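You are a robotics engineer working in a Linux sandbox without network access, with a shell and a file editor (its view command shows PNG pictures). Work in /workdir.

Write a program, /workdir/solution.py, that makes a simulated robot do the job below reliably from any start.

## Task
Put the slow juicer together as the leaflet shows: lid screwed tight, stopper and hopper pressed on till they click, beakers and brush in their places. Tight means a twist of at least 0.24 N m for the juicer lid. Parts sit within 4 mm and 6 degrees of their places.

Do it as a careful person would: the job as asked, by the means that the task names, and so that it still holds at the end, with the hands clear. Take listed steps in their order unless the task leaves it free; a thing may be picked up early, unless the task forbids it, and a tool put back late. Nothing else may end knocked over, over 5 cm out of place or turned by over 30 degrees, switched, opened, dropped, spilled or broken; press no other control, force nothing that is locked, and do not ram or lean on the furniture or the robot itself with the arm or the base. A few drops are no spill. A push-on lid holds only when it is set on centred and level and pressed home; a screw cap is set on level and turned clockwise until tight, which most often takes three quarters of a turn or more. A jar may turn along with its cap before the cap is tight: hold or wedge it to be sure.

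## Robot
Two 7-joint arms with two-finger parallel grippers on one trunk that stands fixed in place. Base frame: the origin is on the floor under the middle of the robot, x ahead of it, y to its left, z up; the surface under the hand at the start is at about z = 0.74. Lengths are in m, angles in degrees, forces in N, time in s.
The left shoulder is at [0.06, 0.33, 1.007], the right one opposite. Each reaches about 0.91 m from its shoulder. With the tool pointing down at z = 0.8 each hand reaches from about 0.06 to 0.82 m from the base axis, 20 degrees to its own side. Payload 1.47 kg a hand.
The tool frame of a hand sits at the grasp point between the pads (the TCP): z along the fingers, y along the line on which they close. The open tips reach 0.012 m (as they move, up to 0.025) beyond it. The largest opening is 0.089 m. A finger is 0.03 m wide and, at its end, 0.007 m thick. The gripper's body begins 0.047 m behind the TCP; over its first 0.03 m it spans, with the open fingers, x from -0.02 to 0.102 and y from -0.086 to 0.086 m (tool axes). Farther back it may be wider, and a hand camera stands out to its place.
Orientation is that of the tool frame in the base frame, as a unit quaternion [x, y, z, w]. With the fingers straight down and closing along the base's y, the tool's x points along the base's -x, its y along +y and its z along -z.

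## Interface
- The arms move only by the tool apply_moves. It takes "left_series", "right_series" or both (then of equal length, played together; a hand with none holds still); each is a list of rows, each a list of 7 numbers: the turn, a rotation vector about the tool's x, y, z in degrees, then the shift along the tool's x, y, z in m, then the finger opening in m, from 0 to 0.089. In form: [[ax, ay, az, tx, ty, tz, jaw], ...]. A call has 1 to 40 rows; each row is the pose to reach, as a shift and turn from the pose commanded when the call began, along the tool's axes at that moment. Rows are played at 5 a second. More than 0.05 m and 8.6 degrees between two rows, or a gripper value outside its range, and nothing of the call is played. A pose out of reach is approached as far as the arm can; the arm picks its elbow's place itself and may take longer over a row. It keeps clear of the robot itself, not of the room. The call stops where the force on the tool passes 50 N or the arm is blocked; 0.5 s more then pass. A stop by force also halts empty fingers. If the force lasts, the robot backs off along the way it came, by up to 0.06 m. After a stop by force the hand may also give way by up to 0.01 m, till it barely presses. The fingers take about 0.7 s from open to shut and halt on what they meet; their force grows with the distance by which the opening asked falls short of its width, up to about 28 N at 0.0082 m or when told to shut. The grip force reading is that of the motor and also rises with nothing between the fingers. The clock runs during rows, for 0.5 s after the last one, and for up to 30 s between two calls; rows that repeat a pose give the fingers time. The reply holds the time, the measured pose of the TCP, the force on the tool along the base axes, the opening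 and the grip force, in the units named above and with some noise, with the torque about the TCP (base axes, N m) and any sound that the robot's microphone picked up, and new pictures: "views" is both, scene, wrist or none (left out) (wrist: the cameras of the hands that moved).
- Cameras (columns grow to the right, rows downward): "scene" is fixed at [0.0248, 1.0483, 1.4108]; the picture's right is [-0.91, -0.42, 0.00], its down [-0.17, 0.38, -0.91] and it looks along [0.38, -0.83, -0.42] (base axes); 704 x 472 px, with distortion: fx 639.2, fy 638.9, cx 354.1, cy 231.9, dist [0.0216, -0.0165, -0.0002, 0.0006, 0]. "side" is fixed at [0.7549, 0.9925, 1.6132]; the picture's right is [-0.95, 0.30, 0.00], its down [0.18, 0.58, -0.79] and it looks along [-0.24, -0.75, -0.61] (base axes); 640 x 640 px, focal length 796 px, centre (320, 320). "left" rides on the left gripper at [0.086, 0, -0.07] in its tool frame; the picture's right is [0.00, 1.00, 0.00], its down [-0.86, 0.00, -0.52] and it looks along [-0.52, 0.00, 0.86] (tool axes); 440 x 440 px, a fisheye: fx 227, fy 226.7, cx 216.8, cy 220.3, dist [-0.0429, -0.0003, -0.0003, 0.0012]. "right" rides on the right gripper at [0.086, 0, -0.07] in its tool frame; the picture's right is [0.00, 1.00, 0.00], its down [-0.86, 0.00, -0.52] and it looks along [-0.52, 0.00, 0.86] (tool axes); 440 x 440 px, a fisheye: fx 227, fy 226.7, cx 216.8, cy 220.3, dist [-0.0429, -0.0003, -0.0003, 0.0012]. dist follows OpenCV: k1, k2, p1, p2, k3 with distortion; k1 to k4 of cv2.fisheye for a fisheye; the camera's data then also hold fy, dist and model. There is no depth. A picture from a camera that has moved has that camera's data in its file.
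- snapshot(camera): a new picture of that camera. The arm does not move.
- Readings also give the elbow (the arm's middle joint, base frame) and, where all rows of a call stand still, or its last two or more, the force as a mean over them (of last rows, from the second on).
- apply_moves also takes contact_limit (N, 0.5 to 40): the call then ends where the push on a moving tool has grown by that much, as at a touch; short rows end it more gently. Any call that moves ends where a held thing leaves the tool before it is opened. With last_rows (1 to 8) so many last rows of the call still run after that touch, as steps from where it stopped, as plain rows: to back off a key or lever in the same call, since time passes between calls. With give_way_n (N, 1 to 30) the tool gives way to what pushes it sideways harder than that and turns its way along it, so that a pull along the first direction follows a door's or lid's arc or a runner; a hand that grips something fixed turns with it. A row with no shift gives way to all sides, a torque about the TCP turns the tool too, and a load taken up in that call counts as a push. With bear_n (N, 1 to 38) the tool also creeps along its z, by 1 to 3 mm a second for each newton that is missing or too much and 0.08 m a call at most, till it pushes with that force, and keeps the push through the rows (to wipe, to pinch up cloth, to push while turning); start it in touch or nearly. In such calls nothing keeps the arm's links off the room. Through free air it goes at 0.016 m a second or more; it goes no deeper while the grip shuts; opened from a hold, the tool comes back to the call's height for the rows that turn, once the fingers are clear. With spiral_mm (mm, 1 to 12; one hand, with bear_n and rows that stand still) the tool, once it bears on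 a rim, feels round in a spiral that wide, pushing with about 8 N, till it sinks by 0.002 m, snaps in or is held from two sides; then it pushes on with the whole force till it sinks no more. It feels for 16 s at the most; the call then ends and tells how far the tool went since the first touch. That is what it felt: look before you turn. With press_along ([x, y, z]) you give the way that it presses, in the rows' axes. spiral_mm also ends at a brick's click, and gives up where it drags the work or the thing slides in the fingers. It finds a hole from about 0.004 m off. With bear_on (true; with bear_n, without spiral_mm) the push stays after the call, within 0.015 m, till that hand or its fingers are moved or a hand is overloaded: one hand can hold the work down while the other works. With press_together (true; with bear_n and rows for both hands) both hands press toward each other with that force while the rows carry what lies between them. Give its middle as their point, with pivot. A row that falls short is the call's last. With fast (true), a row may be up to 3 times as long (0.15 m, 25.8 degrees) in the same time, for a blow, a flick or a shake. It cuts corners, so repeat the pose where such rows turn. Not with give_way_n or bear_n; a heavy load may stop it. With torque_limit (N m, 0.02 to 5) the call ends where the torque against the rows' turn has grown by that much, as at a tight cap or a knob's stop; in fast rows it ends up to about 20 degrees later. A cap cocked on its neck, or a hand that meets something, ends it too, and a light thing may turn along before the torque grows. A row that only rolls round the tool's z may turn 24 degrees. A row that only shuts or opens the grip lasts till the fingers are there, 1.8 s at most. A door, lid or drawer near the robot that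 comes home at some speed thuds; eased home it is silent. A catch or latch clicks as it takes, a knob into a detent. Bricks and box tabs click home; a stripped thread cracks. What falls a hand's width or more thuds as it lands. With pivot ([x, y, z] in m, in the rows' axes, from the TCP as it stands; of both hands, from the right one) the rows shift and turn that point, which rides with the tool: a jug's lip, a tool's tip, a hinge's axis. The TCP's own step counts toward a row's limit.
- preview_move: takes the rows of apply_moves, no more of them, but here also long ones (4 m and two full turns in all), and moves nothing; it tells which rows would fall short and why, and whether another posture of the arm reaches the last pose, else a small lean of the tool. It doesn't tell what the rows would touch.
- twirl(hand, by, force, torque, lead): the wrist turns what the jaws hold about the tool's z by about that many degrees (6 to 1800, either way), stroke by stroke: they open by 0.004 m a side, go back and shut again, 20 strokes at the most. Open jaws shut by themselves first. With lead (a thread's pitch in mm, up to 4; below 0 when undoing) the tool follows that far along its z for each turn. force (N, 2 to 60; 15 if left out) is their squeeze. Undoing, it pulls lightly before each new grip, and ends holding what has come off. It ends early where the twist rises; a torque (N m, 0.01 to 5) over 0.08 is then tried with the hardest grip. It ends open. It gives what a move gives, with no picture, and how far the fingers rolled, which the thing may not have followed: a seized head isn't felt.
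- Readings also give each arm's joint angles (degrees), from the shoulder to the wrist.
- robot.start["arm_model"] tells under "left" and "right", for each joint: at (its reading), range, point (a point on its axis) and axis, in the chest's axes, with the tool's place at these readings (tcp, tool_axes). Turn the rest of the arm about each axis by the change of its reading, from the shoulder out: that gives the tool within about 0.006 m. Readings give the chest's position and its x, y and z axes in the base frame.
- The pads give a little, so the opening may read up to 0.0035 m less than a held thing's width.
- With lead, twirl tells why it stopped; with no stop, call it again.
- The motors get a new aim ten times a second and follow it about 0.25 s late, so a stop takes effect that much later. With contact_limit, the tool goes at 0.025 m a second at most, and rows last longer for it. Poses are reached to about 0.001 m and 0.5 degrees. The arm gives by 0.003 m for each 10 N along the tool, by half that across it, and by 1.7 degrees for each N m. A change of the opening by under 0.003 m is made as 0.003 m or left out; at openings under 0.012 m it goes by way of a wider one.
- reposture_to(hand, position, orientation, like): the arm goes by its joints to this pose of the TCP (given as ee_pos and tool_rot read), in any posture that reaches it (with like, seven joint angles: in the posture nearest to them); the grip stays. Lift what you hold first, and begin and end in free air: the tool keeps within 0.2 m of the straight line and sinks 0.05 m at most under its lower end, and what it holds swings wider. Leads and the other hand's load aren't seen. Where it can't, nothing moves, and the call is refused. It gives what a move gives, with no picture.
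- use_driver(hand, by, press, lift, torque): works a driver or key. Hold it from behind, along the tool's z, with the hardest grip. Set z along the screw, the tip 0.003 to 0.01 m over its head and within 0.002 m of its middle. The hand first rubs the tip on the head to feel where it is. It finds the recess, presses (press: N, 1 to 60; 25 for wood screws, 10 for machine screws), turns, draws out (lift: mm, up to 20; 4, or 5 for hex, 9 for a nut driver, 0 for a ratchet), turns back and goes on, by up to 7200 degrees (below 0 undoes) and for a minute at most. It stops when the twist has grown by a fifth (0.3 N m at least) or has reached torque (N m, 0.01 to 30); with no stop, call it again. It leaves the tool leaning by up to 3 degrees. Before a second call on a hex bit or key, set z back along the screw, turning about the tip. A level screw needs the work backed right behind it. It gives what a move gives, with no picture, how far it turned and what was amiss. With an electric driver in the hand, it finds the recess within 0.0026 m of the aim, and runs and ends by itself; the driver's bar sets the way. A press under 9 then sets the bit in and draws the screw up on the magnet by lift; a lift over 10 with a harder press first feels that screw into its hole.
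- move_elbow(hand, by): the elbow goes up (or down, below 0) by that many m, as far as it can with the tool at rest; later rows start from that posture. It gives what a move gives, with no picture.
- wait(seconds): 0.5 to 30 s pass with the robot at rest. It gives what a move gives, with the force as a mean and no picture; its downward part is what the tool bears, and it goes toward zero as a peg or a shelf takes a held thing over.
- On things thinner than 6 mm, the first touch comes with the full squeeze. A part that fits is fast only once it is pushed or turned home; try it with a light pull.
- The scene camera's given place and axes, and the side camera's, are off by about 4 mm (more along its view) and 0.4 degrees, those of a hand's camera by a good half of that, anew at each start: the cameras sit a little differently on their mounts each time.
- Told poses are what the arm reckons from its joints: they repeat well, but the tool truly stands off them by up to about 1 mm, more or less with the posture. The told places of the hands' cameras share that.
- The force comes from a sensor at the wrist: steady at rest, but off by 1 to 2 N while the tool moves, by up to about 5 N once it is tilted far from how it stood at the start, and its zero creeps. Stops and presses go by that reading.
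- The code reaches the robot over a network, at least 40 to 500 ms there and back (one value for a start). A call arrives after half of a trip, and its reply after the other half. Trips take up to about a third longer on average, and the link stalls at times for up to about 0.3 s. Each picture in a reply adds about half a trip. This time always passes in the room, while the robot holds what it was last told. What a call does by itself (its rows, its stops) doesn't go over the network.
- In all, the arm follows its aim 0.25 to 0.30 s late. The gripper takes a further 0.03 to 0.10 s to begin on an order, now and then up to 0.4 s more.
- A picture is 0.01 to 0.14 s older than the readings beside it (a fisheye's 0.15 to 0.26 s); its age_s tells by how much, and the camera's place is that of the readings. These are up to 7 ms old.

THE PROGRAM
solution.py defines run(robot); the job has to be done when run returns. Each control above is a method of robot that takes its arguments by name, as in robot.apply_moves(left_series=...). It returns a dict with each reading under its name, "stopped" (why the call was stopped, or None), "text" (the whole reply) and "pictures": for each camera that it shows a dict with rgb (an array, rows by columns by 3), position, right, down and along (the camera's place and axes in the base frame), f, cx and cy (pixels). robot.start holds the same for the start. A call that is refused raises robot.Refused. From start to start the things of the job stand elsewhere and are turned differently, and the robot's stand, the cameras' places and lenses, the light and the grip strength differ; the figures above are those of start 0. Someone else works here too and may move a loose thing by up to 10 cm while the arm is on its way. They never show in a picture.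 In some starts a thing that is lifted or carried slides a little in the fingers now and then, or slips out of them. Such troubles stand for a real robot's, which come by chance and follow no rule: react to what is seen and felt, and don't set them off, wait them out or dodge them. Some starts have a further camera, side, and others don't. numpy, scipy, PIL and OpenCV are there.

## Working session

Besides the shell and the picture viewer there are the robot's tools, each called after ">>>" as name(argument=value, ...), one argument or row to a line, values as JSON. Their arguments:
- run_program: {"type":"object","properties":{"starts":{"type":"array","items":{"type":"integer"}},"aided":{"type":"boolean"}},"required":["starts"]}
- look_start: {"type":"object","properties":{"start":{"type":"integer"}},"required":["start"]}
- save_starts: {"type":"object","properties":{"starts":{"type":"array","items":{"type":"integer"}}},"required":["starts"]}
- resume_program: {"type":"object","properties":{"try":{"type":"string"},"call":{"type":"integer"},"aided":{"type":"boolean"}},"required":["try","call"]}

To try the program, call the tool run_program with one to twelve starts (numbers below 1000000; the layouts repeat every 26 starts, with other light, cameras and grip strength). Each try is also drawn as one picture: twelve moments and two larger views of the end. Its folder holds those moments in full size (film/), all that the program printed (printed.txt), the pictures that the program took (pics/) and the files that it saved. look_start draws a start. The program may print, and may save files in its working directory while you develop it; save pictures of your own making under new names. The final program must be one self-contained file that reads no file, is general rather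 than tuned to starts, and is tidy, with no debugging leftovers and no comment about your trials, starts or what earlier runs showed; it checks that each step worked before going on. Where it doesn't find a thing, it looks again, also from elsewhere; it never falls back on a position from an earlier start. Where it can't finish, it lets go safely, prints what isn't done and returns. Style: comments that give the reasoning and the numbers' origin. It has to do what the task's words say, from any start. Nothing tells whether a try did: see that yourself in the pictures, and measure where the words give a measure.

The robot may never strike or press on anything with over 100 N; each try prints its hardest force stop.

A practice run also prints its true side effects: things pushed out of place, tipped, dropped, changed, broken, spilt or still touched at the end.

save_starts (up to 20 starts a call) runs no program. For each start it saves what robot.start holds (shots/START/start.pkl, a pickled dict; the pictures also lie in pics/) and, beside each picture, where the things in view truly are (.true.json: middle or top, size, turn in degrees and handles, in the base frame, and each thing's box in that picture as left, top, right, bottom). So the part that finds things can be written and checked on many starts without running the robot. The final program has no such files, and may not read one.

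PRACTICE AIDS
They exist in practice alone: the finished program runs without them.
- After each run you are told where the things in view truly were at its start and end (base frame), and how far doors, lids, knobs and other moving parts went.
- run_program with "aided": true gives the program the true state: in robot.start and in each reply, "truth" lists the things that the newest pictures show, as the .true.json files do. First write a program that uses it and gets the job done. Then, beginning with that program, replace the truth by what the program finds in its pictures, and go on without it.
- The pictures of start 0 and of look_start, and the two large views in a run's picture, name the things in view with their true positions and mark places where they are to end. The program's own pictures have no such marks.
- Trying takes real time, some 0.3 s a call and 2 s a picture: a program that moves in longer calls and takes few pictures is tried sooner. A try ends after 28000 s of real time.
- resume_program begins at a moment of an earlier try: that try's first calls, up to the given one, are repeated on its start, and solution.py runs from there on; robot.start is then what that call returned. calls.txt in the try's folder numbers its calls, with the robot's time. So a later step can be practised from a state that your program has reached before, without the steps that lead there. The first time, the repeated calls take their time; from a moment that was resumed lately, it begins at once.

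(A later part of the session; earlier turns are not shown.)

>>> run_program(
  starts=[300,301,302,303,304,305],
)

```text
start 300: the program ran to its end; ended at 738 s after 364 calls; force stops 0; side effects: none; picture: runs/041_start300/film.png
truly, at the start (base frame, m): juicer base middle [0.576, -0.127, 0.815], turned -89.0 degrees; juice beaker middle [0.754, -0.065, 0.775], turned -137.0 degrees; pulp beaker middle [0.421, -0.441, 0.775], turned 164.0 degrees; foam sieve middle [0.335, 0.077, 0.753], turned 117.0 degrees; juicing bowl middle [0.596, 0.16, 0.771], turned 89.0 degrees; wiper frame middle [0.333, -0.323, 0.77], turned -102.0 degrees; strainer cone middle [0.712, -0.336, 0.775], turned -73.0 degrees; auger middle [0.767, -0.233, 0.782], turned 177.0 degrees; food pusher middle [0.505, -0.353, 0.788], turned -96.0 degrees; cleaning brush middle [0.446, -0.186, 0.748], turned 10.0 degrees; spout stopper middle [0.429, -0.068, 0.751], turned -173.0 degrees; juicer lid middle [0.755, -0.466, 0.787], turned -1.0 degrees; juicer hopper middle [0.75, 0.107, 0.761], turned 102.0 degrees; feeder flower middle [0.485, 0.315, 0.746], turned -44.0 degrees; bee guard middle [0.555, 0.315, 0.748], turned 90.0 degrees; bee guard middle [0.625, 0.315, 0.748], turned 90.0 degrees
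truly, at the end (base frame, m): juicer base middle [0.576, -0.127, 0.815], turned -89.0 degrees; juice beaker middle [0.575, -0.031, 0.787], turned -169.0 degrees; pulp beaker middle [0.579, -0.224, 0.787], turned -154.0 degrees; foam sieve middle [0.575, -0.031, 0.817], turned 90.0 degrees; juicing bowl middle [0.587, -0.125, 0.876], turned -88.0 degrees; wiper frame middle [0.577, -0.126, 0.888], turned -88.0 degrees; strainer cone middle [0.577, -0.127, 0.893], turned -71.0 degrees; auger middle [0.575, -0.128, 0.903], turned 177.0 degrees; food pusher middle [0.577, -0.126, 0.998], turned -53.0 degrees; cleaning brush middle [0.521, -0.185, 0.808], turned -91.0 degrees; spout stopper middle [0.575, -0.053, 0.878], turned -156.0 degrees; juicer lid middle [0.577, -0.127, 0.944], turned 180.0 degrees; juicer hopper middle [0.577, -0.127, 0.999], turned 105.0 degrees; feeder flower middle [0.485, 0.315, 0.746], turned -44.0 degrees; feeder flower middle [0.485, 0.385, 0.746], turned -67.0 degrees; feeder flower middle [0.485, 0.455, 0.746], turned -90.0 degrees
Setback: the auger slipped out of the fingers
The juicer is put together.

start 301: the program ran to its end; ended at 641 s after 347 calls; force stops 0; side effects: none; picture: runs/041_start301/film.png
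truly, at the start (base frame, m): juicer base middle [0.589, -0.082, 0.815], turned -91.0 degrees; juice beaker middle [0.377, -0.035, 0.775], turned -137.0 degrees; pulp beaker middle [0.433, -0.192, 0.775], turned -23.0 degrees; foam sieve middle [0.417, 0.074, 0.753], turned -112.0 degrees; juicing bowl middle [0.609, 0.192, 0.771], turned -78.0 degrees; wiper frame middle [0.294, -0.195, 0.77], turned -17.0 degrees; strainer cone middle [0.555, -0.344, 0.775], turned 88.0 degrees; auger middle [0.476, -0.463, 0.782], turned 179.0 degrees; food pusher middle [0.689, -0.288, 0.788], turned -107.0 degrees; cleaning brush middle [0.464, -0.057, 0.748], turned -6.0 degrees; spout stopper middle [0.704, -0.129, 0.751], turned -98.0 degrees; juicer lid middle [0.736, -0.436, 0.787], turned 10.0 degrees; juicer hopper middle [0.742, 0.012, 0.761], turned 164.0 degrees; feeder flower middle [0.485, 0.365, 0.746], turned -44.0 degrees; bee guard middle [0.555, 0.365, 0.748], turned 90.0 degrees; bee guard middle [0.625, 0.365, 0.748], turned 90.0 degrees
truly, at the end (base frame, m): juicer base middle [0.589, -0.082, 0.815], turned -91.0 degrees; juice beaker middle [0.591, 0.013, 0.787], turned -106.0 degrees; pulp beaker middle [0.587, -0.178, 0.787], turned -32.0 degrees; foam sieve middle [0.591, 0.014, 0.817], turned -126.0 degrees; juicing bowl middle [0.6, -0.08, 0.876], turned -91.0 degrees; wiper frame middle [0.591, -0.08, 0.888], turned 0.0 degrees; strainer cone middle [0.591, -0.081, 0.893], turned 84.0 degrees; auger middle [0.589, -0.082, 0.903], turned -156.0 degrees; food pusher middle [0.591, -0.082, 0.998], turned -102.0 degrees; cleaning brush middle [0.532, -0.136, 0.808], turned -91.0 degrees; spout stopper middle [0.592, -0.008, 0.878], turned -112.0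 degrees; juicer lid middle [0.591, -0.082, 0.944], turned -171.0 degrees; juicer hopper middle [0.591, -0.082, 0.999], turned 160.0 degrees; feeder flower middle [0.485, 0.365, 0.746], turned -44.0 degrees; feeder flower middle [0.485, 0.435, 0.746], turned -67.0 degrees; bee guard middle [0.555, 0.365, 0.748], turned 90.0 degrees
The juicer is put together.

start 302: the program ran to its end; ended at 799 s after 385 calls; force stops 0; side effects: none; picture: runs/041_start302/film.png
truly, at the start (base frame, m): juicer base middle [0.596, -0.028, 0.815], turned -94.0 degrees; juice beaker middle [0.395, 0.126, 0.775], turned -61.0 degrees; pulp beaker middle [0.493, -0.228, 0.775], turned -104.0 degrees; foam sieve middle [0.341, 0.229, 0.753], turned -33.0 degrees; juicing bowl middle [0.625, 0.274, 0.771], turned -92.0 degrees; wiper frame middle [0.478, -0.376, 0.77], turned 46.0 degrees; strainer cone middle [0.387, -0.22, 0.775], turned 109.0 degrees; auger middle [0.761, -0.102, 0.782], turned 96.0 degrees; food pusher middle [0.741, 0.068, 0.788], turned 48.0 degrees; cleaning brush middle [0.424, -0.062, 0.748], turned -15.0 degrees; spout stopper middle [0.478, 0.115, 0.751], turned -168.0 degrees; juicer lid middle [0.733, -0.318, 0.787], turned 173.0 degrees; juicer hopper middle [0.756, 0.166, 0.761], turned 86.0 degrees
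truly, at the end (base frame, m): juicer base middle [0.596, -0.028, 0.815], turned -94.0 degrees; juice beaker middle [0.603, 0.068, 0.787], turned -78.0 degrees; pulp beaker middle [0.59, -0.123, 0.787], turned -92.0 degrees; foam sieve middle [0.604, 0.068, 0.817], turned -59.0 degrees; juicing bowl middle [0.604, -0.027, 0.876], turned -95.0 degrees; wiper frame middle [0.594, -0.027, 0.888], turned 86.0 degrees; strainer cone middle [0.595, -0.028, 0.893], turned 103.0 degrees; auger middle [0.594, -0.028, 0.903], turned 145.0 degrees; food pusher middle [0.594, -0.029, 0.998], turned 50.0 degrees; cleaning brush middle [0.536, -0.079, 0.808], turned -96.0 degrees; spout stopper middle [0.601, 0.046, 0.878], turned -171.0 degrees; juicer lid middle [0.595, -0.028, 0.944], turned -6.0 degrees; juicer hopper middle [0.595, -0.028, 0.999], turned 80.0 degrees; feeder flower middle [0.485, 0.415, 0.746], turned -44.0 degrees; feeder flower middle [0.485, 0.485, 0.746], turned -67.0 degrees; bee guard middle [0.555, 0.415, 0.748], turned 90.0 degrees
Setback: the foam sieve is not where it was
Setback: the food pusher does not go down
The juicer is put together.

start 303: the program ran to its end; ended at 740 s after 352 calls; force stops 0; side effects: none; picture: runs/041_start303/film.png
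truly, at the start (base frame, m): juicer base middle [0.595, -0.031, 0.815], turned -88.0 degrees; juice beaker middle [0.396, 0.234, 0.775], turned 84.0 degrees; pulp beaker middle [0.391, -0.325, 0.775], turned 105.0 degrees; foam sieve middle [0.378, 0.112, 0.753], turned -42.0 degrees; juicing bowl middle [0.585, 0.269, 0.771], turned -58.0 degrees; wiper frame middle [0.498, -0.41, 0.77], turned 6.0 degrees; strainer cone middle [0.631, -0.242, 0.775], turned -97.0 degrees; auger middle [0.736, -0.085, 0.782], turned 75.0 degrees; food pusher middle [0.744, 0.078, 0.788], turned -4.0 degrees; cleaning brush middle [0.472, -0.135, 0.748], turned -7.0 degrees; spout stopper middle [0.463, 0.054, 0.751], turned 3.0 degrees; juicer lid middle [0.647, -0.372, 0.787], turned -165.0 degrees; juicer hopper middle [0.76, 0.185, 0.761], turned 90.0 degrees
truly, at the end (base frame, m): juicer base middle [0.595, -0.031, 0.815], turned -88.0 degrees; juice beaker middle [0.59, 0.065, 0.787], turned 104.0 degrees; pulp beaker middle [0.599, -0.126, 0.787], turned 104.0 degrees; foam sieve middle [0.591, 0.065, 0.817], turned -51.0 degrees; juicing bowl middle [0.605, -0.028, 0.876], turned -88.0 degrees; wiper frame middle [0.596, -0.029, 0.888], turned 4.0 degrees; strainer cone middle [0.596, -0.03, 0.893], turned -95.0 degrees; auger middle [0.595, -0.028, 0.903], turned 72.0 degrees; food pusher middle [0.597, -0.03, 0.998], turned -7.0 degrees; cleaning brush middle [0.541, -0.088, 0.808], turned -87.0 degrees; spout stopper middle [0.593, 0.044, 0.878], turned -9.0 degrees; juicer lid middle [0.596, -0.03, 0.944], turned 60.0 degrees; juicer hopper middle [0.596, -0.03, 0.999], turned 93.0 degrees; feeder flower middle [0.485, 0.415, 0.746], turned -44.0 degrees;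 feeder flower middle [0.485, 0.485, 0.746], turned -67.0 degrees; bee guard middle [0.555, 0.415, 0.748], turned 90.0 degrees
The juicer is put together.

start 304: the program ran to its end; ended at 668 s after 349 calls; force stops 0; side effects: none; picture: runs/041_start304/film.png
truly, at the start (base frame, m): juicer base middle [0.586, -0.048, 0.815], turned -91.0 degrees; juice beaker middle [0.442, 0.081, 0.775], turned -65.0 degrees; pulp beaker middle [0.412, -0.147, 0.775], turned 177.0 degrees; foam sieve middle [0.398, -0.06, 0.753], turned -15.0 degrees; juicing bowl middle [0.416, 0.271, 0.771], turned -157.0 degrees; wiper frame middle [0.531, -0.314, 0.77], turned -52.0 degrees; strainer cone middle [0.673, -0.371, 0.775], turned 7.0 degrees; auger middle [0.745, 0.01, 0.782], turned 92.0 degrees; food pusher middle [0.691, -0.251, 0.788], turned -81.0 degrees; cleaning brush middle [0.472, -0.035, 0.748], turned 13.0 degrees; spout stopper middle [0.365, 0.025, 0.751], turned -124.0 degrees; juicer lid middle [0.81, -0.375, 0.787], turned 14.0 degrees; juicer hopper middle [0.702, 0.235, 0.761], turned 8.0 degrees; feeder flower middle [0.485, 0.415, 0.746], turned -44.0 degrees; bee guard middle [0.555, 0.415, 0.748], turned 90.0 degrees; bee guard middle [0.625, 0.415, 0.748], turned 90.0 degrees
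truly, at the end (base frame, m): juicer base middle [0.586, -0.048, 0.815], turned -91.0 degrees; juice beaker middle [0.588, 0.047, 0.787], turned -79.0 degrees; pulp beaker middle [0.586, -0.145, 0.787], turned -170.0 degrees; foam sieve middle [0.588, 0.047, 0.818], turned -19.0 degrees; juicing bowl middle [0.597, -0.047, 0.876], turned -90.0 degrees; wiper frame middle [0.587, -0.049, 0.888], turned -86.0 degrees; strainer cone middle [0.586, -0.049, 0.893], turned 1.0 degrees; auger middle [0.586, -0.047, 0.903], turned 96.0 degrees; food pusher middle [0.588, -0.048, 0.998], turned -82.0 degrees; cleaning brush middle [0.53, -0.104, 0.808], turned -92.0 degrees; spout stopper middle [0.588, 0.025, 0.878], turned -138.0 degrees; juicer lid middle [0.587, -0.049, 0.944], turned -164.0 degrees; juicer hopper middle [0.587, -0.049, 0.999], turned 7.0 degrees; feeder flower middle [0.485, 0.415, 0.746], turned -44.0 degrees; feeder flower middle [0.485, 0.485, 0.746], turned -67.0 degrees; bee guard middle [0.555, 0.415, 0.748], turned 90.0 degrees
The juicer is put together.

start 305: the program ran to its end; ended at 716 s after 381 calls; force stops 0; side effects: none; picture: runs/041_start305/film.png
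truly, at the start (base frame, m): juicer base middle [0.593, -0.072, 0.815], turned -97.0 degrees; juice beaker middle [0.398, 0.113, 0.775], turned -19.0 degrees; pulp beaker middle [0.532, -0.283, 0.775], turned -94.0 degrees; foam sieve middle [0.491, 0.15, 0.753], turned -160.0 degrees; juicing bowl middle [0.644, 0.187, 0.771], turned -90.0 degrees; wiper frame middle [0.524, -0.41, 0.77], turned -127.0 degrees; strainer cone middle [0.306, -0.266, 0.775], turned -122.0 degrees; auger middle [0.725, -0.278, 0.782], turned -107.0 degrees; food pusher middle [0.734, -0.06, 0.788], turned 56.0 degrees; cleaning brush middle [0.423, -0.119, 0.748], turned 15.0 degrees; spout stopper middle [0.758, -0.156, 0.751], turned -164.0 degrees; juicer lid middle [0.706, -0.445, 0.787], turned -157.0 degrees; juicer hopper middle [0.76, 0.135, 0.761], turned 90.0 degrees; feeder flower middle [0.485, 0.365, 0.746], turned -44.0 degrees; bee guard middle [0.555, 0.365, 0.748], turned 90.0 degrees; bee guard middle [0.625, 0.365, 0.748], turned 90.0 degrees
truly, at the end (base frame, m): juicer base middle [0.593, -0.072, 0.815], turned -97.0 degrees; juice beaker middle [0.604, 0.023, 0.787], turned -41.0 degrees; pulp beaker middle [0.583, -0.167, 0.787], turned -85.0 degrees; foam sieve middle [0.604, 0.023, 0.817], turned -167.0 degrees; juicing bowl middle [0.604, -0.072, 0.876], turned -96.0 degrees; wiper frame middle [0.593, -0.073, 0.888], turned -96.0 degrees; strainer cone middle [0.593, -0.073, 0.893], turned -116.0 degrees; auger middle [0.594, -0.074, 0.903], turned -100.0 degrees; food pusher middle [0.595, -0.072, 0.998], turned 49.0 degrees; cleaning brush middle [0.53, -0.12, 0.808], turned -97.0 degrees; spout stopper middle [0.602, 0.002, 0.878], turned -125.0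 degrees; juicer lid middle [0.594, -0.072, 0.944], turned 31.0 degrees; juicer hopper middle [0.594, -0.072, 0.999], turned 90.0 degrees; feeder flower middle [0.485, 0.365, 0.746], turned -44.0 degrees; feeder flower middle [0.485, 0.435, 0.746], turned -67.0 degrees; bee guard middle [0.555, 0.365, 0.748], turned 90.0 degrees
Setback: the juicing bowl is not where it was
The juicer is put together.
```

```bash
cd /workdir && md5sum solution.py; ls runs | tail -8; cat runs/041_start302/printed.txt; grep -n -i -E "snap|click|thud|crack" runs/041_start30*/calls.txt | head -40
```

```text
182b6686fe526559dddddc002529a48b  solution.py
040_start248
040_start255
041_start300
041_start301
041_start302
041_start303
041_start304
041_start305
Setback: the foam sieve is not where it was
Setback: the food pusher does not go down
The juicer is put together.
runs/041_start300/calls.txt:4:4 7.2 s snapshot
runs/041_start300/calls.txt:7:7 11.2 s snapshot
runs/041_start300/calls.txt:10:10 15.3 s snapshot
runs/041_start300/calls.txt:13:13 22.1 s snapshot
runs/041_start300/calls.txt:17:17 29.2 s snapshot
runs/041_start300/calls.txt:20:20 33.2 s snapshot
runs/041_start300/calls.txt:23:23 37.2 s snapshot
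runs/041_start300/calls.txt:26:26 44.0 s snapshot
runs/041_start300/calls.txt:30:30 78.0 s snapshot
runs/041_start300/calls.txt:36:36 92.3 s snapshot
runs/041_start300/calls.txt:41:41 97.2 s snapshot
runs/041_start300/calls.txt:45:45 101.5 s snapshot
runs/041_start300/calls.txt:49:49 107.5 s snapshot
runs/041_start300/calls.txt:55:55 122.8 s snapshot
runs/041_start300/calls.txt:62:62 131.3 s snapshot
runs/041_start300/calls.txt:68:68 138.9 s snapshot
runs/041_start300/calls.txt:71:71 143.1 s snapshot
runs/041_start300/calls.txt:77:77 156.7 s snapshot
runs/041_start300/calls.txt:84:84 165.7 s snapshot
runs/041_start300/calls.txt:89:89 175.3 s snapshot
runs/041_start300/calls.txt:92:92 178.8 s snapshot
runs/041_start300/calls.txt:99:99 196.8 s snapshot
runs/041_start300/calls.txt:106:106 209.7 s snapshot
runs/041_start300/calls.txt:111:111 216.0 s snapshot
runs/041_start300/calls.txt:114:114 220.7 s snapshot
runs/041_start300/calls.txt:120:120 233.5 s snapshot
runs/041_start300/calls.txt:127:127 242.7 s snapshot
runs/041_start300/calls.txt:147:147 279.5 s snapshot
runs/041_start300/calls.txt:152:152 287.7 s snapshot
runs/041_start300/calls.txt:158:158 302.2 s snapshot
runs/041_start300/calls.txt:165:165 314.4 s snapshot
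runs/041_start300/calls.txt:170:170 321.3 s snapshot
runs/041_start300/calls.txt:176:176 336.1 s snapshot
runs/041_start300/calls.txt:179:179 343.2 s snapshot
runs/041_start300/calls.txt:186:186 354.7 s snapshot
runs/041_start300/calls.txt:191:191 361.1 s snapshot
runs/041_start300/calls.txt:199:199 377.6 s snapshot
runs/041_start300/calls.txt:202:202 384.0 s snapshot
runs/041_start300/calls.txt:205:205 387.5 s snapshot
runs/041_start300/calls.txt:208:208 397.5 s snapshot
```

View /workdir/runs/041_start300/film.png

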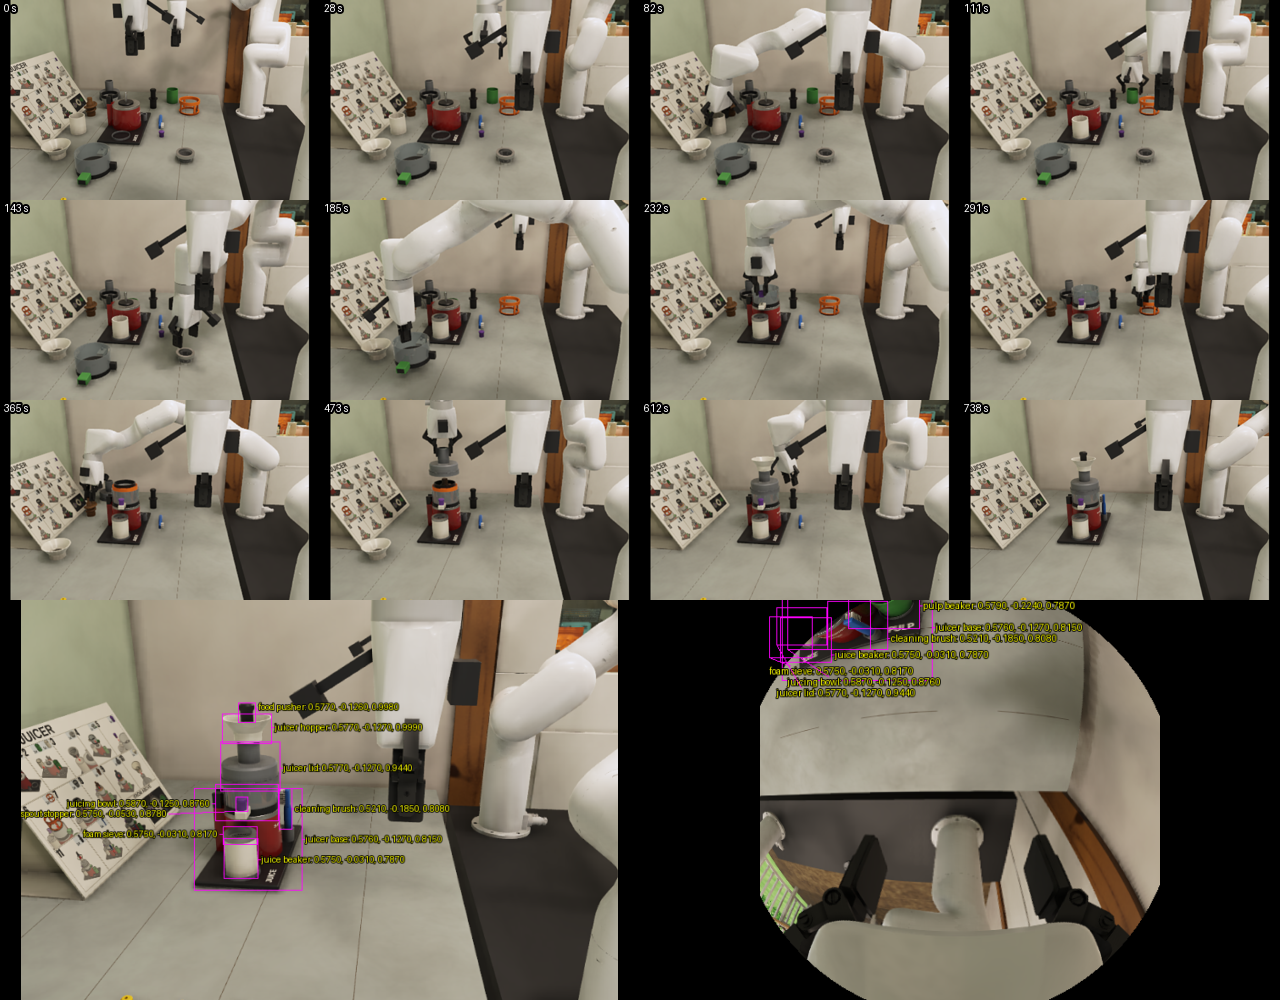

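>>> run_program(
  starts=[306,307,308,309,310,311],
)

```text
start 306: the program ran to its end; ended at 791 s after 399 calls; force stops 0; side effects: none; picture: runs/042_start306/film.png
truly, at the start (base frame, m): juicer base middle [0.589, -0.015, 0.815], turned -90.0 degrees; juice beaker middle [0.754, 0.025, 0.775], turned -143.0 degrees; pulp beaker middle [0.403, -0.274, 0.775], turned -172.0 degrees; foam sieve middle [0.432, 0.192, 0.753], turned 122.0 degrees; juicing bowl middle [0.624, 0.25, 0.771], turned -84.0 degrees; wiper frame middle [0.339, -0.02, 0.77], turned 13.0 degrees; strainer cone middle [0.601, -0.242, 0.775], turned -109.0 degrees; auger middle [0.746, -0.162, 0.782], turned -75.0 degrees; food pusher middle [0.742, -0.28, 0.788], turned 167.0 degrees; cleaning brush middle [0.467, -0.074, 0.748], turned 13.0 degrees; spout stopper middle [0.767, -0.065, 0.751], turned -123.0 degrees; juicer lid middle [0.714, -0.419, 0.787], turned -143.0 degrees; juicer hopper middle [0.758, 0.197, 0.761], turned 92.0 degrees; feeder flower middle [0.485, 0.415, 0.746], turned -44.0 degrees; bee guard middle [0.555, 0.415, 0.748], turned 90.0 degrees; bee guard middle [0.625, 0.415, 0.748], turned 90.0 degrees
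truly, at the end (base frame, m): juicer base middle [0.589, -0.015, 0.815], turned -90.0 degrees; juice beaker middle [0.589, 0.081, 0.787], turned -165.0 degrees; pulp beaker middle [0.589, -0.11, 0.787], turned 179.0 degrees; foam sieve middle [0.589, 0.08, 0.817], turned 107.0 degrees; juicing bowl middle [0.6, -0.012, 0.876], turned -90.0 degrees; wiper frame middle [0.59, -0.015, 0.888], turned 3.0 degrees; strainer cone middle [0.589, -0.014, 0.893], turned -105.0 degrees; auger middle [0.59, -0.015, 0.903], turned -66.0 degrees; food pusher middle [0.59, -0.014, 0.998], turned 171.0 degrees; cleaning brush middle [0.532, -0.071, 0.808], turned -91.0 degrees; spout stopper middle [0.59, 0.06, 0.878], turned -84.0 degrees; juicer lid middle [0.59, -0.014, 0.944], turned 70.0 degrees; juicer hopper middle [0.59, -0.014, 0.999], turned 88.0 degrees; feeder flower middle [0.485, 0.415, 0.746], turned -44.0 degrees; feeder flower middle [0.485, 0.485, 0.746], turned -67.0 degrees; bee guard middle [0.555, 0.415, 0.748], turned 90.0 degrees
Setback: the spout stopper is not where it was
Setback: the spout stopper had to be drawn clear
The juicer is put together.

start 307: the program ran to its end; ended at 1126 s after 456 calls; force stops 0; side effects: none; picture: runs/042_start307/film.png
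truly, at the start (base frame, m): juicer base middle [0.587, -0.025, 0.815], turned -93.0 degrees; juice beaker middle [0.753, -0.037, 0.775], turned 28.0 degrees; pulp beaker middle [0.447, -0.222, 0.775], turned 60.0 degrees; foam sieve middle [0.332, 0.01, 0.753], turned 136.0 degrees; juicing bowl middle [0.504, 0.246, 0.771], turned 171.0 degrees; wiper frame middle [0.388, -0.382, 0.77], turned 71.0 degrees; strainer cone middle [0.567, -0.249, 0.775], turned -105.0 degrees; auger middle [0.729, -0.17, 0.782], turned 98.0 degrees; food pusher middle [0.743, -0.402, 0.788], turned 135.0 degrees; cleaning brush middle [0.468, -0.055, 0.748], turned 6.0 degrees; spout stopper middle [0.756, 0.151, 0.751], turned -126.0 degrees; juicer lid middle [0.624, -0.381, 0.787], turned 94.0 degrees; juicer hopper middle [0.703, 0.245, 0.761], turned 31.0 degrees
truly, at the end (base frame, m): juicer base middle [0.587, -0.025, 0.815], turned -93.0 degrees; juice beaker middle [0.591, 0.072, 0.787], turned -79.0 degrees; pulp beaker middle [0.583, -0.12, 0.787], turned 64.0 degrees; foam sieve middle [0.592, 0.072, 0.817], turned 147.0 degrees; juicing bowl middle [0.597, -0.023, 0.876], turned -92.0 degrees; wiper frame middle [0.586, -0.024, 0.888], turned 90.0 degrees; strainer cone middle [0.587, -0.024, 0.893], turned -97.0 degrees; auger middle [0.587, -0.023, 0.903], turned 116.0 degrees; food pusher middle [0.588, -0.024, 0.998], turned 133.0 degrees; cleaning brush middle [0.528, -0.079, 0.808], turned -95.0 degrees; spout stopper middle [0.591, 0.05, 0.878], turned -138.0 degrees; juicer lid middle [0.588, -0.024, 0.944], turned -39.0 degrees; juicer hopper middle [0.588, -0.024, 0.999], turned 28.0 degrees; feeder flower middle [0.485, 0.415, 0.746], turned -44.0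 degrees; feeder flower middle [0.485, 0.485, 0.746], turned -67.0 degrees; bee guard middle [0.555, 0.415, 0.748], turned 90.0 degrees
Setback: the spout stopper slipped out of the fingers
Setback: the cleaning brush had to be drawn clear
The juicer is put together.

start 308: the program ran to its end; ended at 832 s after 373 calls; force stops 0; side effects: none; picture: runs/042_start308/film.png
truly, at the start (base frame, m): juicer base middle [0.583, -0.115, 0.815], turned -89.0 degrees; juice beaker middle [0.337, -0.103, 0.775], turned -113.0 degrees; pulp beaker middle [0.731, -0.278, 0.775], turned -140.0 degrees; foam sieve middle [0.434, 0.16, 0.753], turned 92.0 degrees; juicing bowl middle [0.63, 0.154, 0.771], turned -94.0 degrees; wiper frame middle [0.321, -0.224, 0.77], turned -77.0 degrees; strainer cone middle [0.434, -0.448, 0.775], turned 153.0 degrees; auger middle [0.741, -0.105, 0.782], turned -36.0 degrees; food pusher middle [0.696, -0.394, 0.788], turned -135.0 degrees; cleaning brush middle [0.437, -0.101, 0.748], turned -2.0 degrees; spout stopper middle [0.758, 0.22, 0.751], turned 41.0 degrees; juicer lid middle [0.701, -0.527, 0.787], turned 72.0 degrees; juicer hopper middle [0.76, 0.085, 0.761], turned 90.0 degrees; feeder flower middle [0.485, 0.315, 0.746], turned -44.0 degrees; bee guard middle [0.555, 0.315, 0.748], turned 90.0 degrees; bee guard middle [0.625, 0.315, 0.748], turned 90.0 degrees
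truly, at the end (base frame, m): juicer base middle [0.583, -0.115, 0.815], turned -89.0 degrees; juice beaker middle [0.581, -0.018, 0.787], turned -104.0 degrees; pulp beaker middle [0.585, -0.21, 0.787], turned -149.0 degrees; foam sieve middle [0.582, -0.018, 0.817], turned 63.0 degrees; juicing bowl middle [0.594, -0.113, 0.876], turned -88.0 degrees; wiper frame middle [0.583, -0.115, 0.888], turned -89.0 degrees; strainer cone middle [0.583, -0.115, 0.893], turned 162.0 degrees; auger middle [0.585, -0.115, 0.903], turned -31.0 degrees; food pusher middle [0.585, -0.115, 0.998], turned -134.0 degrees; cleaning brush middle [0.528, -0.172, 0.808], turned -91.0 degrees; spout stopper middle [0.582, -0.04, 0.878], turned 15.0 degrees; juicer lid middle [0.584, -0.114, 0.944], turned -105.0 degrees; juicer hopper middle [0.584, -0.114, 0.999], turned 92.0 degrees; feeder flower middle [0.485, 0.315, 0.746], turned -44.0 degrees; feeder flower middle [0.485, 0.385, 0.746], turned -67.0 degrees; feeder flower middle [0.485, 0.455, 0.746], turned -90.0 degrees
Setback: the juicer lid is not where it was
The juicer is put together.

start 309: the program ran to its end; ended at 734 s after 343 calls; force stops 0; side effects: none; picture: runs/042_start309/film.png
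truly, at the start (base frame, m): juicer base middle [0.59, -0.03, 0.815], turned -90.0 degrees; juice beaker middle [0.412, 0.286, 0.775], turned -13.0 degrees; pulp beaker middle [0.357, -0.07, 0.775], turned -151.0 degrees; foam sieve middle [0.379, 0.104, 0.753], turned -34.0 degrees; juicing bowl middle [0.585, 0.239, 0.771], turned -119.0 degrees; wiper frame middle [0.467, -0.385, 0.77], turned 156.0 degrees; strainer cone middle [0.621, -0.241, 0.775], turned -101.0 degrees; auger middle [0.732, -0.196, 0.782], turned 106.0 degrees; food pusher middle [0.44, -0.226, 0.788], turned 138.0 degrees; cleaning brush middle [0.455, -0.093, 0.748], turned 8.0 degrees; spout stopper middle [0.774, -0.103, 0.751], turned -142.0 degrees; juicer lid middle [0.637, -0.366, 0.787], turned -2.0 degrees; juicer hopper middle [0.75, 0.186, 0.761], turned 102.0 degrees
truly, at the end (base frame, m): juicer base middle [0.59, -0.03, 0.815], turned -90.0 degrees; juice beaker middle [0.59, 0.065, 0.787], turned -1.0 degrees; pulp beaker middle [0.589, -0.125, 0.787], turned -168.0 degrees; foam sieve middle [0.59, 0.065, 0.817], turned -52.0 degrees; juicing bowl middle [0.599, -0.028, 0.876], turned -89.0 degrees; wiper frame middle [0.59, -0.031, 0.888], turned -178.0 degrees; strainer cone middle [0.589, -0.03, 0.893], turned -93.0 degrees; auger middle [0.589, -0.029, 0.903], turned 112.0 degrees; food pusher middle [0.589, -0.029, 0.998], turned -133.0 degrees; cleaning brush middle [0.533, -0.086, 0.808], turned -91.0 degrees; spout stopper middle [0.589, 0.044, 0.878], turned -80.0 degrees; juicer lid middle [0.59, -0.03, 0.944], turned 172.0 degrees; juicer hopper middle [0.59, -0.03, 0.999], turned 103.0 degrees; feeder flower middle [0.485, 0.415, 0.746], turned -44.0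 degrees; feeder flower middle [0.485, 0.485, 0.746], turned -67.0 degrees; bee guard middle [0.555, 0.415, 0.748], turned 90.0 degrees
The juicer is put together.

start 310: the program ran to its end; ended at 785 s after 382 calls; force stops 0; side effects: none; picture: runs/042_start310/film.png
truly, at the start (base frame, m): juicer base middle [0.609, -0.047, 0.815], turned -88.0 degrees; juice beaker middle [0.522, 0.194, 0.775], turned 97.0 degrees; pulp beaker middle [0.41, -0.152, 0.775], turned 82.0 degrees; foam sieve middle [0.507, 0.285, 0.753], turned -48.0 degrees; juicing bowl middle [0.646, 0.242, 0.771], turned -89.0 degrees; wiper frame middle [0.477, -0.403, 0.77], turned 178.0 degrees; strainer cone middle [0.599, -0.327, 0.775], turned -104.0 degrees; auger middle [0.756, -0.16, 0.782], turned 38.0 degrees; food pusher middle [0.747, 0.023, 0.788], turned 69.0 degrees; cleaning brush middle [0.474, 0.042, 0.748], turned -15.0 degrees; spout stopper middle [0.435, -0.062, 0.751], turned -59.0 degrees; juicer lid middle [0.723, -0.305, 0.787], turned 91.0 degrees; juicer hopper middle [0.798, 0.314, 0.761], turned -166.0 degrees
truly, at the end (base frame, m): juicer base middle [0.609, -0.047, 0.815], turned -88.0 degrees; juice beaker middle [0.605, 0.048, 0.787], turned 100.0 degrees; pulp beaker middle [0.613, -0.143, 0.787], turned 49.0 degrees; foam sieve middle [0.606, 0.048, 0.817], turned -80.0 degrees; juicing bowl middle [0.62, -0.045, 0.876], turned -87.0 degrees; wiper frame middle [0.611, -0.047, 0.888], turned -175.0 degrees; strainer cone middle [0.61, -0.047, 0.893], turned -101.0 degrees; auger middle [0.611, -0.046, 0.903], turned 32.0 degrees; food pusher middle [0.612, -0.048, 0.998], turned 71.0 degrees; cleaning brush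 middle [0.554, -0.105, 0.808], turned -89.0 degrees; spout stopper middle [0.607, 0.027, 0.878], turned -25.0 degrees; juicer lid middle [0.611, -0.047, 0.945], turned -84.0 degrees; juicer hopper middle [0.611, -0.047, 0.999], turned -168.0 degrees; feeder flower middle [0.485, 0.415, 0.746], turned -44.0 degrees; feeder flower middle [0.485, 0.485, 0.746], turned -67.0 degrees; bee guard middle [0.555, 0.415, 0.748], turned 90.0 degrees
Setback: the pulp beaker is not where it was
The juicer is put together.

start 311: the program ran to its end; ended at 730 s after 360 calls; force stops 0; side effects: none; picture: runs/042_start311/film.png
truly, at the start (base frame, m): juicer base middle [0.574, -0.05, 0.815], turned -90.0 degrees; juice beaker middle [0.494, 0.215, 0.775], turned 75.0 degrees; pulp beaker middle [0.743, -0.034, 0.775], turned -147.0 degrees; foam sieve middle [0.427, 0.307, 0.753], turned 176.0 degrees; juicing bowl middle [0.678, 0.319, 0.771], turned 178.0 degrees; wiper frame middle [0.329, -0.359, 0.77], turned -53.0 degrees; strainer cone middle [0.544, -0.263, 0.775], turned -91.0 degrees; auger middle [0.732, -0.17, 0.782], turned 153.0 degrees; food pusher middle [0.775, -0.3, 0.788], turned -123.0 degrees; cleaning brush middle [0.435, -0.084, 0.748], turned 30.0 degrees; spout stopper middle [0.561, 0.19, 0.751], turned 14.0 degrees; juicer lid middle [0.667, -0.435, 0.787], turned -130.0 degrees; juicer hopper middle [0.733, 0.118, 0.761], turned 74.0 degrees
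truly, at the end (base frame, m): juicer base middle [0.574, -0.05, 0.815], turned -90.0 degrees; juice beaker middle [0.573, 0.046, 0.787], turned 75.0 degrees; pulp beaker middle [0.574, -0.146, 0.787], turned -132.0 degrees; foam sieve middle [0.573, 0.046, 0.817], turned 179.0 degrees; juicing bowl middle [0.585, -0.048, 0.876], turned -89.0 degrees; wiper frame middle [0.575, -0.049, 0.888], turned -89.0 degrees; strainer cone middle [0.575, -0.05, 0.893], turned -89.0 degrees; auger middle [0.573, -0.05, 0.903], turned 156.0 degrees; food pusher middle [0.576, -0.05, 0.998], turned -123.0 degrees; cleaning brush middle [0.517, -0.106, 0.808], turned -93.0 degrees; spout stopper middle [0.574, 0.024, 0.878], turned -13.0 degrees; juicer lid middle [0.575, -0.05, 0.944], turned 81.0 degrees; juicer hopper middle [0.575, -0.05, 0.999], turned 77.0 degrees; feeder flower middle [0.485, 0.415, 0.746], turned -44.0 degrees; feeder flower middle [0.485, 0.485, 0.746], turned -67.0 degrees; bee guard middle [0.555, 0.415, 0.748], turned 90.0 degrees
The juicer is put together.
```

```bash
cd /workdir; ls runs/042_start307 runs/042_start307/film; ls runs/042_start307/pics | tail -5; tail -30 runs/042_start307/calls.txt; grep -c twirl runs/04[12]_start3*/calls.txt
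```

```text
runs/042_start307:
calls.txt
film
film.png
pics
printed.txt
solution.py

runs/042_start307/film:
00_0s.png
01_38s.png
02_93s.png
03_147s.png
04_187s.png
05_264s.png
06_347s.png
07_478s.png
08_590s.png
09_856s.png
10_1003s.png
11_1126s.png
495_left.png
498_left.json
498_left.png
505_right.json
505_right.png
427 1053.0 s reposture_to
428 1056.2 s reposture_to
429 1059.5 s apply_moves
430 1061.1 s apply_moves
431 1065.2 s apply_moves
432 1066.8 s apply_moves
433 1068.8 s apply_moves
434 1070.3 s wait
435 1070.8 s snapshot
436 1074.3 s apply_moves
437 1078.2 s reposture_to
438 1080.2 s reposture_to
439 1082.3 s reposture_to
440 1085.1 s reposture_to
441 1087.4 s reposture_to
442 1089.0 s apply_moves
443 1092.9 s reposture_to
444 1094.4 s wait
445 1094.8 s snapshot
446 1103.1 s reposture_to
447 1104.6 s wait
448 1105.0 s snapshot
449 1110.7 s reposture_to
450 1112.2 s apply_moves
451 1114.1 s reposture_to
452 1116.9 s reposture_to
453 1118.4 s wait
454 1118.8 s snapshot
455 1124.2 s reposture_to
456 1125.8 s reposture_to
runs/041_start300/calls.txt:2
runs/041_start301/calls.txt:2
runs/041_start302/calls.txt:2
runs/041_start303/calls.txt:2
runs/041_start304/calls.txt:2
runs/041_start305/calls.txt:2
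runs/042_start306/calls.txt:2
runs/042_start307/calls.txt:2
runs/042_start308/calls.txt:2
runs/042_start309/calls.txt:2
runs/042_start310/calls.txt:2
runs/042_start311/calls.txt:2
```

```bash
cd /workdir && cat src/70_job.py
```

```text
# ---------------------------------------------------------------------------
# The job
# ---------------------------------------------------------------------------

TRIES = 12                                # for each part
TOUCH = 4                                 # N; the force reading wanders by 2 N on the move
FEEL = 2 * MM                             # a row this short ends gently at a touch
LID_TORQUE = 0.38                         # N m: the 0.24 asked for, and half as much again
LID_PITCH = 4                             # mm a turn: the lid sinks 2 mm in its half turn


class Job:
    def __init__(self, robot):
        self.robot, self.world = robot, World()
        self.arms = [Arm(robot, side, self.world) for side in ("left", "right")]
        self.arms[0].other, self.arms[1].other = self.arms[::-1]
        self.planner = Planner(self.world, self.arms)
        self.scout = Scout(self.world, self.arms, self.planner)
        self.fasteners = {STOPPER: self.press_stopper, LID: self.screw_lid,
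                          HOPPER: self.press_hopper}
        self.fumbles = 0                  # tries at taking a part where it lies
        self.misses = 0                   # tries at putting a part with the present grip
        self.faced = False                # whether the brush stands the right way round

    # -- taking and letting go

    def enter(self, arm, tool):
        """Bring the open fingers round a part, feeling for anything in their way."""
        if not arm.move(tool @ shift(z=-BACK), tool, contact_limit=TOUCH + 2):
            arm.move(arm.aim @ shift(z=-BACK))
            raise Setback("the fingers met something")

    def leave(self, arm, jaw):
        if arm.held:
            self.world.at[arm.held], arm.held = arm.T @ arm.hold, None
        arm.set_jaw(jaw)
        back = arm.aim @ shift(z=-BACK)
        if not arm.move(back, step=0.012):            # a call also ends where the fingers come free
            arm.move(back, contact_limit=TOUCH)

    def lift(self, part, option):
        world, grip = self.world, option.grip
        arm, k = self.planner.begin([option], grip.open)
        view = arm.look()
        self.scout.confirm(view, part, 6)
        if not self.scout.review([view], but=part):
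            raise Setback("something has been moved")
        self.fumbles += 1
        back = world.at[part] @ grip.tools[k] @ shift(z=-BACK)
        if apart(back, arm.aim)[0] > 0.03:
            arm.move(back, contact_limit=TOUCH + 2)
            self.scout.confirm(arm.look(), part, 4)
        self.enter(arm, world.at[part] @ grip.tools[k])
        arm.set_jaw(0)
        if not max(grip.width - 7 * MM, grip.width / 2) < arm.width < grip.width + 7 * MM:
            self.leave(arm, grip.open)
            raise Setback(f"the fingers missed the {part.name}")
        T = world.at.pop(part)
        arm.held, arm.grip, arm.hold = part, grip, inverse(arm.T) @ T
        self.fumbles = self.misses = 0
        arm.move(shift(z=rise_from(part, T)) @ arm.aim, step=7 * MM)
        return arm

    def rake(self, part):
        """Draw a low part that is hard to get at out into the open. Tells whether a hand could."""
        if part.solid.lowest(self.world.at[part]) > TABLE + 0.015:
            return False
        self.fumbles = 0
        paths, cost = self.planner.rakes(part)
        if options := self.planner.options(paths, cost, self.arms):
            arm, k = self.planner.begin(options, 0)
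            first, last = paths[k, 2:4]
            self.enter(arm, first)
            arm.move(last, step=4 * MM, contact_limit=TOUCH + 2)
            self.world.lose(part, pose((arm.T - first)[:3, 3]) @ self.world.at[part])
            self.leave(arm, 0)
        return bool(options)

    def take(self, part):
        """Take a part so that it can go on its seat, setting it down for new grips if need be."""
        world = self.world
        for _ in range(3):
            option, place = (None, None) if world.buried(part) else self.planner.first_move(part)
            if (option is None or self.fumbles > 1) and self.rake(part):
                raise Setback(f"the {part.name} had to be drawn clear")
            if option is None:
                world.lose(part, world.at[part])
                break
            arm = self.lift(part, option)
            if place is None:
                return arm
            self.set_aside(arm, [place])
            self.find_lost(part)
        raise Setback(f"no hand can get at the {part.name}")

    def hover(self, arm, target, spin_cost, height):
        """Carry the held part to a height over a target. Gives the spin chosen, or None."""
        planner, tools = self.planner, target @ SPINS @ inverse(arm.hold)
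        paths, cost = planner.grip_visits(arm.held, arm.grip, target, shift(z=2 * MM) @ tools)
        paths[:, -1] = shift(z=height) @ tools
        # It is better if the camera sees the spot where the part has to go in.
        eyes = carry(paths[:, -1], CAMERA_AT)[:, 0]
        mouth = target[:3, 3] + (arm.held.meets + 2 * MM) * UP
        paths, cost = paths[:, ::-1], cost + spin_cost + 3 * self.world.hiders(mouth, eyes)
        if not (options := planner.options(paths, cost, [arm])):
            return None
        arm.other.rest()
        k, way = planner.carriage(arm, paths, cost, [option.index for option in options])
        if way is None:
            _, k = planner.begin(options, 0)
        elif not arm.move(*way):
            arm.move(shift(z=LOW) @ arm.aim)
            raise Setback(f"the {arm.held.name} met something on its way")
        return SPINS[k]

    def set_aside(self, arm, places=()):
        part = arm.held
        for place in (*places, *self.world.places_aside(part)):
            target = shift(z=SET_DOWN) @ place
            spin = self.hover(arm, target, aside_costs(part, place), LOW - SET_DOWN)
            if spin is not None:
                self.scout.see_held(arm, arm.look())
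                tool = place @ spin @ inverse(arm.hold)
                arm.move(shift(z=0.02) @ tool, shift(z=-0.01) @ tool,
                         step=FEEL, contact_limit=TOUCH)
                self.leave(arm, arm.grip.open)
                self.world.at[part] = place @ spin
                if is_lying(place):                   # it may roll or topple
                    self.world.lose(part, place @ spin)
                return
        raise Setback(f"no way to set the {part.name} down")

    def put(self, arm):
        world, part = self.world, arm.held

        def target():
            return shift(z=part.proud + part.drop) @ world.seat(part)

        def tool():
            return target() @ spin @ inverse(arm.hold)

        def stuck(by=3.5 * MM):
            return arm.T[2, 3] - tool()[2, 3] > by

        self.misses += 1
        free = part.free - part.drop
        for _ in range(3):
            spin = self.hover(arm, target(), spin_costs(part), free)
            if spin is None:
                raise Setback(f"the {part.name} sits askew in the fingers")
            # Part and host are measured in one picture, so the camera's own error drops out.
            before, view = tool(), arm.look()
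            self.scout.see_held(arm, view)
            self.scout.confirm(view, part.host, 2)
            if np.less(apart(before, tool()), (4 * MM, 4)).all():
                break
        arm.clicked = False
        arm.move(shift(z=free - 8 * MM) @ tool())
        if arm.move(shift(z=part.meets - part.drop + 6 * MM) @ tool(), contact_limit=TOUCH):
            arm.move(shift(z=0 if part.drop else -5 * MM) @ tool(), step=FEEL, contact_limit=TOUCH)
        if stuck():
            self.scout.see_held(arm, arm.look())
        if stuck():
            arm.bear_down(4)
        if stuck():
            arm.bear_down(6, spiral_mm=4)
        # A part that jams half way in for the second time may settle once the fingers let go.
        if stuck() and (self.misses < 2 or stuck(part.meets / 2)):
            arm.move(shift(z=free + tool()[2, 3] - arm.T[2, 3]) @ arm.aim, step=0.008)
            raise Setback(f"the {part.name} does not go down")
        if arm.clicked:
            world.fastened |= {part} & {STOPPER, HOPPER}
        self.leave(arm, arm.grip.open)
        self.scout.check_place([arm.look()], part, self.scout.resting_place(part) @ spin)

    # -- fastening

    def touch(self, arm, tool):
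        arm.move(shift(z=0.012) @ tool, contact_limit=TOUCH)
        if arm.move(shift(z=-8 * MM) @ tool, step=FEEL, contact_limit=TOUCH - 1):
            self.leave(arm, arm.jaw)
            raise Setback("the fingertips found nothing to press on")

    def press_home(self, arm, tool):
        """Press harder until it clicks, by small steps lest it slam; push fits take up to 35 N."""
        arm.clicked = False
        self.touch(arm, tool)
        for newtons in range(10, 39, 4):
            if not arm.clicked:
                arm.bear_down(newtons)
        self.leave(arm, arm.jaw)
        if not arm.clicked:
            raise Setback("no click was heard")

    def press_stopper(self):
        """The spout overhangs the base, so the other hand holds the bowl's far side down."""
        planner = self.planner
        presses, press_cost = planner.touch_visits(STOPPER, ON_STOPPER)
        holds, hold_cost = planner.touch_visits(BOWL, ON_BOWL)
        hold_cost -= ON_BOWL.tools[:, 0, 3] / 0.02              # the longer the lever, the better
        pairs = []
        for press in planner.options(presses, press_cost, self.arms):
            helpers = planner.options(holds, hold_cost, [press.arm.other], press.q)
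            pairs += [(press, hold) for hold in helpers[:1]]
            if len(pairs) == 8:
                break
        if not pairs:
            raise Setback("there is no room for both hands")
        press, hold = min(pairs, key=lambda pair: pair[0].cost + pair[1].cost)
        planner.begin([hold], 0)
        press.arm.set_jaw(0)
        if not press.arm.travel(press.q):
            raise Setback("the second hand has no clear way")
        self.touch(hold.arm, holds[hold.index, 2])
        try:
            # 38 N at 22 mm outside the bowl's foot is matched by 15 N even at its side.
            hold.arm.bear_down(15, bear_on=True)
            self.press_home(press.arm, presses[press.index, 2])
        finally:
            self.leave(hold.arm, 0)
        return press.arm

    def press_hopper(self):
        paths, cost = self.planner.touch_visits(HOPPER, IN_HOPPER)
        arm, k = self.planner.begin(self.planner.options(paths, cost, self.arms), IN_HOPPER.jaw)
        self.scout.confirm(arm.look(), HOPPER, 2)
        self.press_home(arm, self.world.at[HOPPER] @ IN_HOPPER.tools[k])
        return arm

    def twirl_lid(self, *angles, **thread):
        """Turn the lid by its chute, while the base's fork holds the bowl. Gives the replies."""
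        grip, replies = LID.grips[0], []
        tools = grip.tools[grip.rank == 0]                      # those along the lid's axis
        paths = visits(self.world.at[LID] @ tools, grip.open)
        options = self.planner.options(paths, np.zeros(len(paths)), self.arms)
        arm, k = self.planner.begin(options, grip.open)
        self.scout.confirm(arm.look(), LID, 2)
        self.enter(arm, self.world.at[LID] @ tools[k])
        for angle in angles:
            arm.call("twirl", None, hand=arm.side, by=angle, **thread)
            replies.append(arm.text)
        arm.jaw = arm.width
        self.leave(arm, grip.open)
        return arm, replies

    def screw_lid(self):
        """A second turn tries the twist once more with a fresh grip, after any play has gone."""
        arm, (first, second) = self.twirl_lid(720, 45, torque=LID_TORQUE, lead=LID_PITCH)
        self.world.fastened.add(LID)
        # The thread takes half a turn; a lid that binds within a quarter is cocked.
        if "rose to the torque" not in second or float(re.search(r"rolled: (\S+)", first)[1]) < 90:
            self.world.fitted.discard(LID)
            raise Setback("the lid did not screw down tight")
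        return arm

    def turn_brush(self, grip, tools, angle):
        """Turn the standing brush by an angle with one of these tool poses, if a hand can."""
        T, arc = self.world.at[BRUSH], np.array([turn("z", angle * k / 4) for k in range(1, 5)])
        turned = T @ arc @ tools[:, None]
        way_in, way_out = visits(T @ tools, grip.open)[:, :3], turned[:, -1:] @ shift(z=-BACK)
        paths = np.hstack([way_in, turned, way_out])
        cost = self.planner.hand_cost(BRUSH, paths, grip.open, grip.open)
        if options := self.planner.options(paths, cost, self.arms):
            arm, k = self.planner.begin(options, grip.open)
            self.enter(arm, paths[k, 2])
            arm.set_jaw(0)
            arm.move(*paths[k, 3:-1], contact_limit=2 * TOUCH)
            T = T @ turn("z", yaw_of(inverse(T) @ arm.T @ inverse(tools[k])))
            self.leave(arm, grip.open)
            self.scout.check_place([arm.look()], BRUSH, T)
        return bool(options)

    def face_brush(self):
        """The socket takes the brush any way round; the leaflet has its bristles to the back.

        It is turned in the longest strokes that there is room for, and most gently by its
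        head, with the pads on the flat sides.
        """
        grips = (BRUSH_HEAD, BRUSH_HEAD.tools[::6]), (BRUSH.grips[0], BRUSH.grips[0].tools)
        for _ in range(20):                           # enough for half a turn in the shortest ones
            wrong = yaw_of(inverse(self.world.seat(BRUSH)) @ self.world.at[BRUSH])
            self.faced = abs(wrong) < ALLOWED_TURN
            if abs(wrong) < ALLOWED_TURN / 2 or not any(
                    self.turn_brush(*grip, np.clip(-wrong, -most, most))
                    for most, grip in product((105, 40, 20, 10), grips)):
                break

    # -- the whole

    def find_lost(self, needed):
        """Any lost part may be in the way. One sought in vain is left until it is needed."""
        for part in (BASE, *STEPS):
            urgent = part in (BASE, needed) or part not in self.world.missing
            if part in self.world.lost and urgent:
                self.scout.hunt(part)

    def assemble(self, part):
        """One try at bringing a part home, from whatever state things are in."""
        world = self.world
        self.find_lost(part)
        holder = next((arm for arm in self.arms if arm.held), None)
        if holder and (holder.held is not part or self.misses >= 2):
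            holder = self.set_aside(holder)
        if part not in world.fitted:
            if part is LID and part in world.fastened:
                self.twirl_lid(-360, lead=-LID_PITCH)
            world.fastened.discard(part)
            self.put(holder or self.take(part))
        if part in self.fasteners and part not in world.fastened:
            arm = self.fasteners[part]()
            world.fastened.add(part)
            self.scout.check_place([arm.look()], part, shift(z=-part.proud) @ world.at[part])

    def finish(self):
        """Set the brush straight, and look the whole juicer over from three sides."""
        self.find_lost(BASE)
        self.face_brush()
        views = []
        for _ in range(3):
            views = self.scout.look_at(self.world.spots(), views)
        self.scout.inspect(views)

    def undone(self):
        return [part for part in STEPS if part not in self.world.fitted
                or part in self.fasteners and part not in self.world.fastened]

    def attempt(self, action, *arguments):
        """Tells whether the action went through."""
        try:
            action(*arguments)
        except (Setback, self.robot.Refused) as setback:
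            print(f"Setback: {setback}")
            return False
        return True

    def work(self):
        """Always the first step that is not done, until all are or one has used up its tries."""
        tries = Counter()
        while tries[part := next(iter(self.undone()), None)] < TRIES:
            if not tries[part]:
                self.planner.tried = []
            self.planner.whim = max(0, tries[part] - 1)
            tries[part] += 1
            if part:
                self.attempt(self.assemble, part)
            elif self.attempt(self.finish):
                break

    def run(self):
        try:
            if any(self.attempt(self.scout.survey) for _ in range(3)):
                self.work()
        except Exception as error:        # whatever it is, the hands still have to let go
            print(f"Stopped by {error!r}")
        for arm in self.arms:
            if arm.held:
                self.attempt(self.set_aside, arm)
            self.attempt(arm.rest)
        undone = ", ".join(part.name for part in self.undone())
        if not undone and not self.faced:
            undone = "turning the brush's bristles to the back"
        print(f"Not done: {undone}" if undone else "The juicer is put together.")


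def run(robot):
    Job(robot).run()
```

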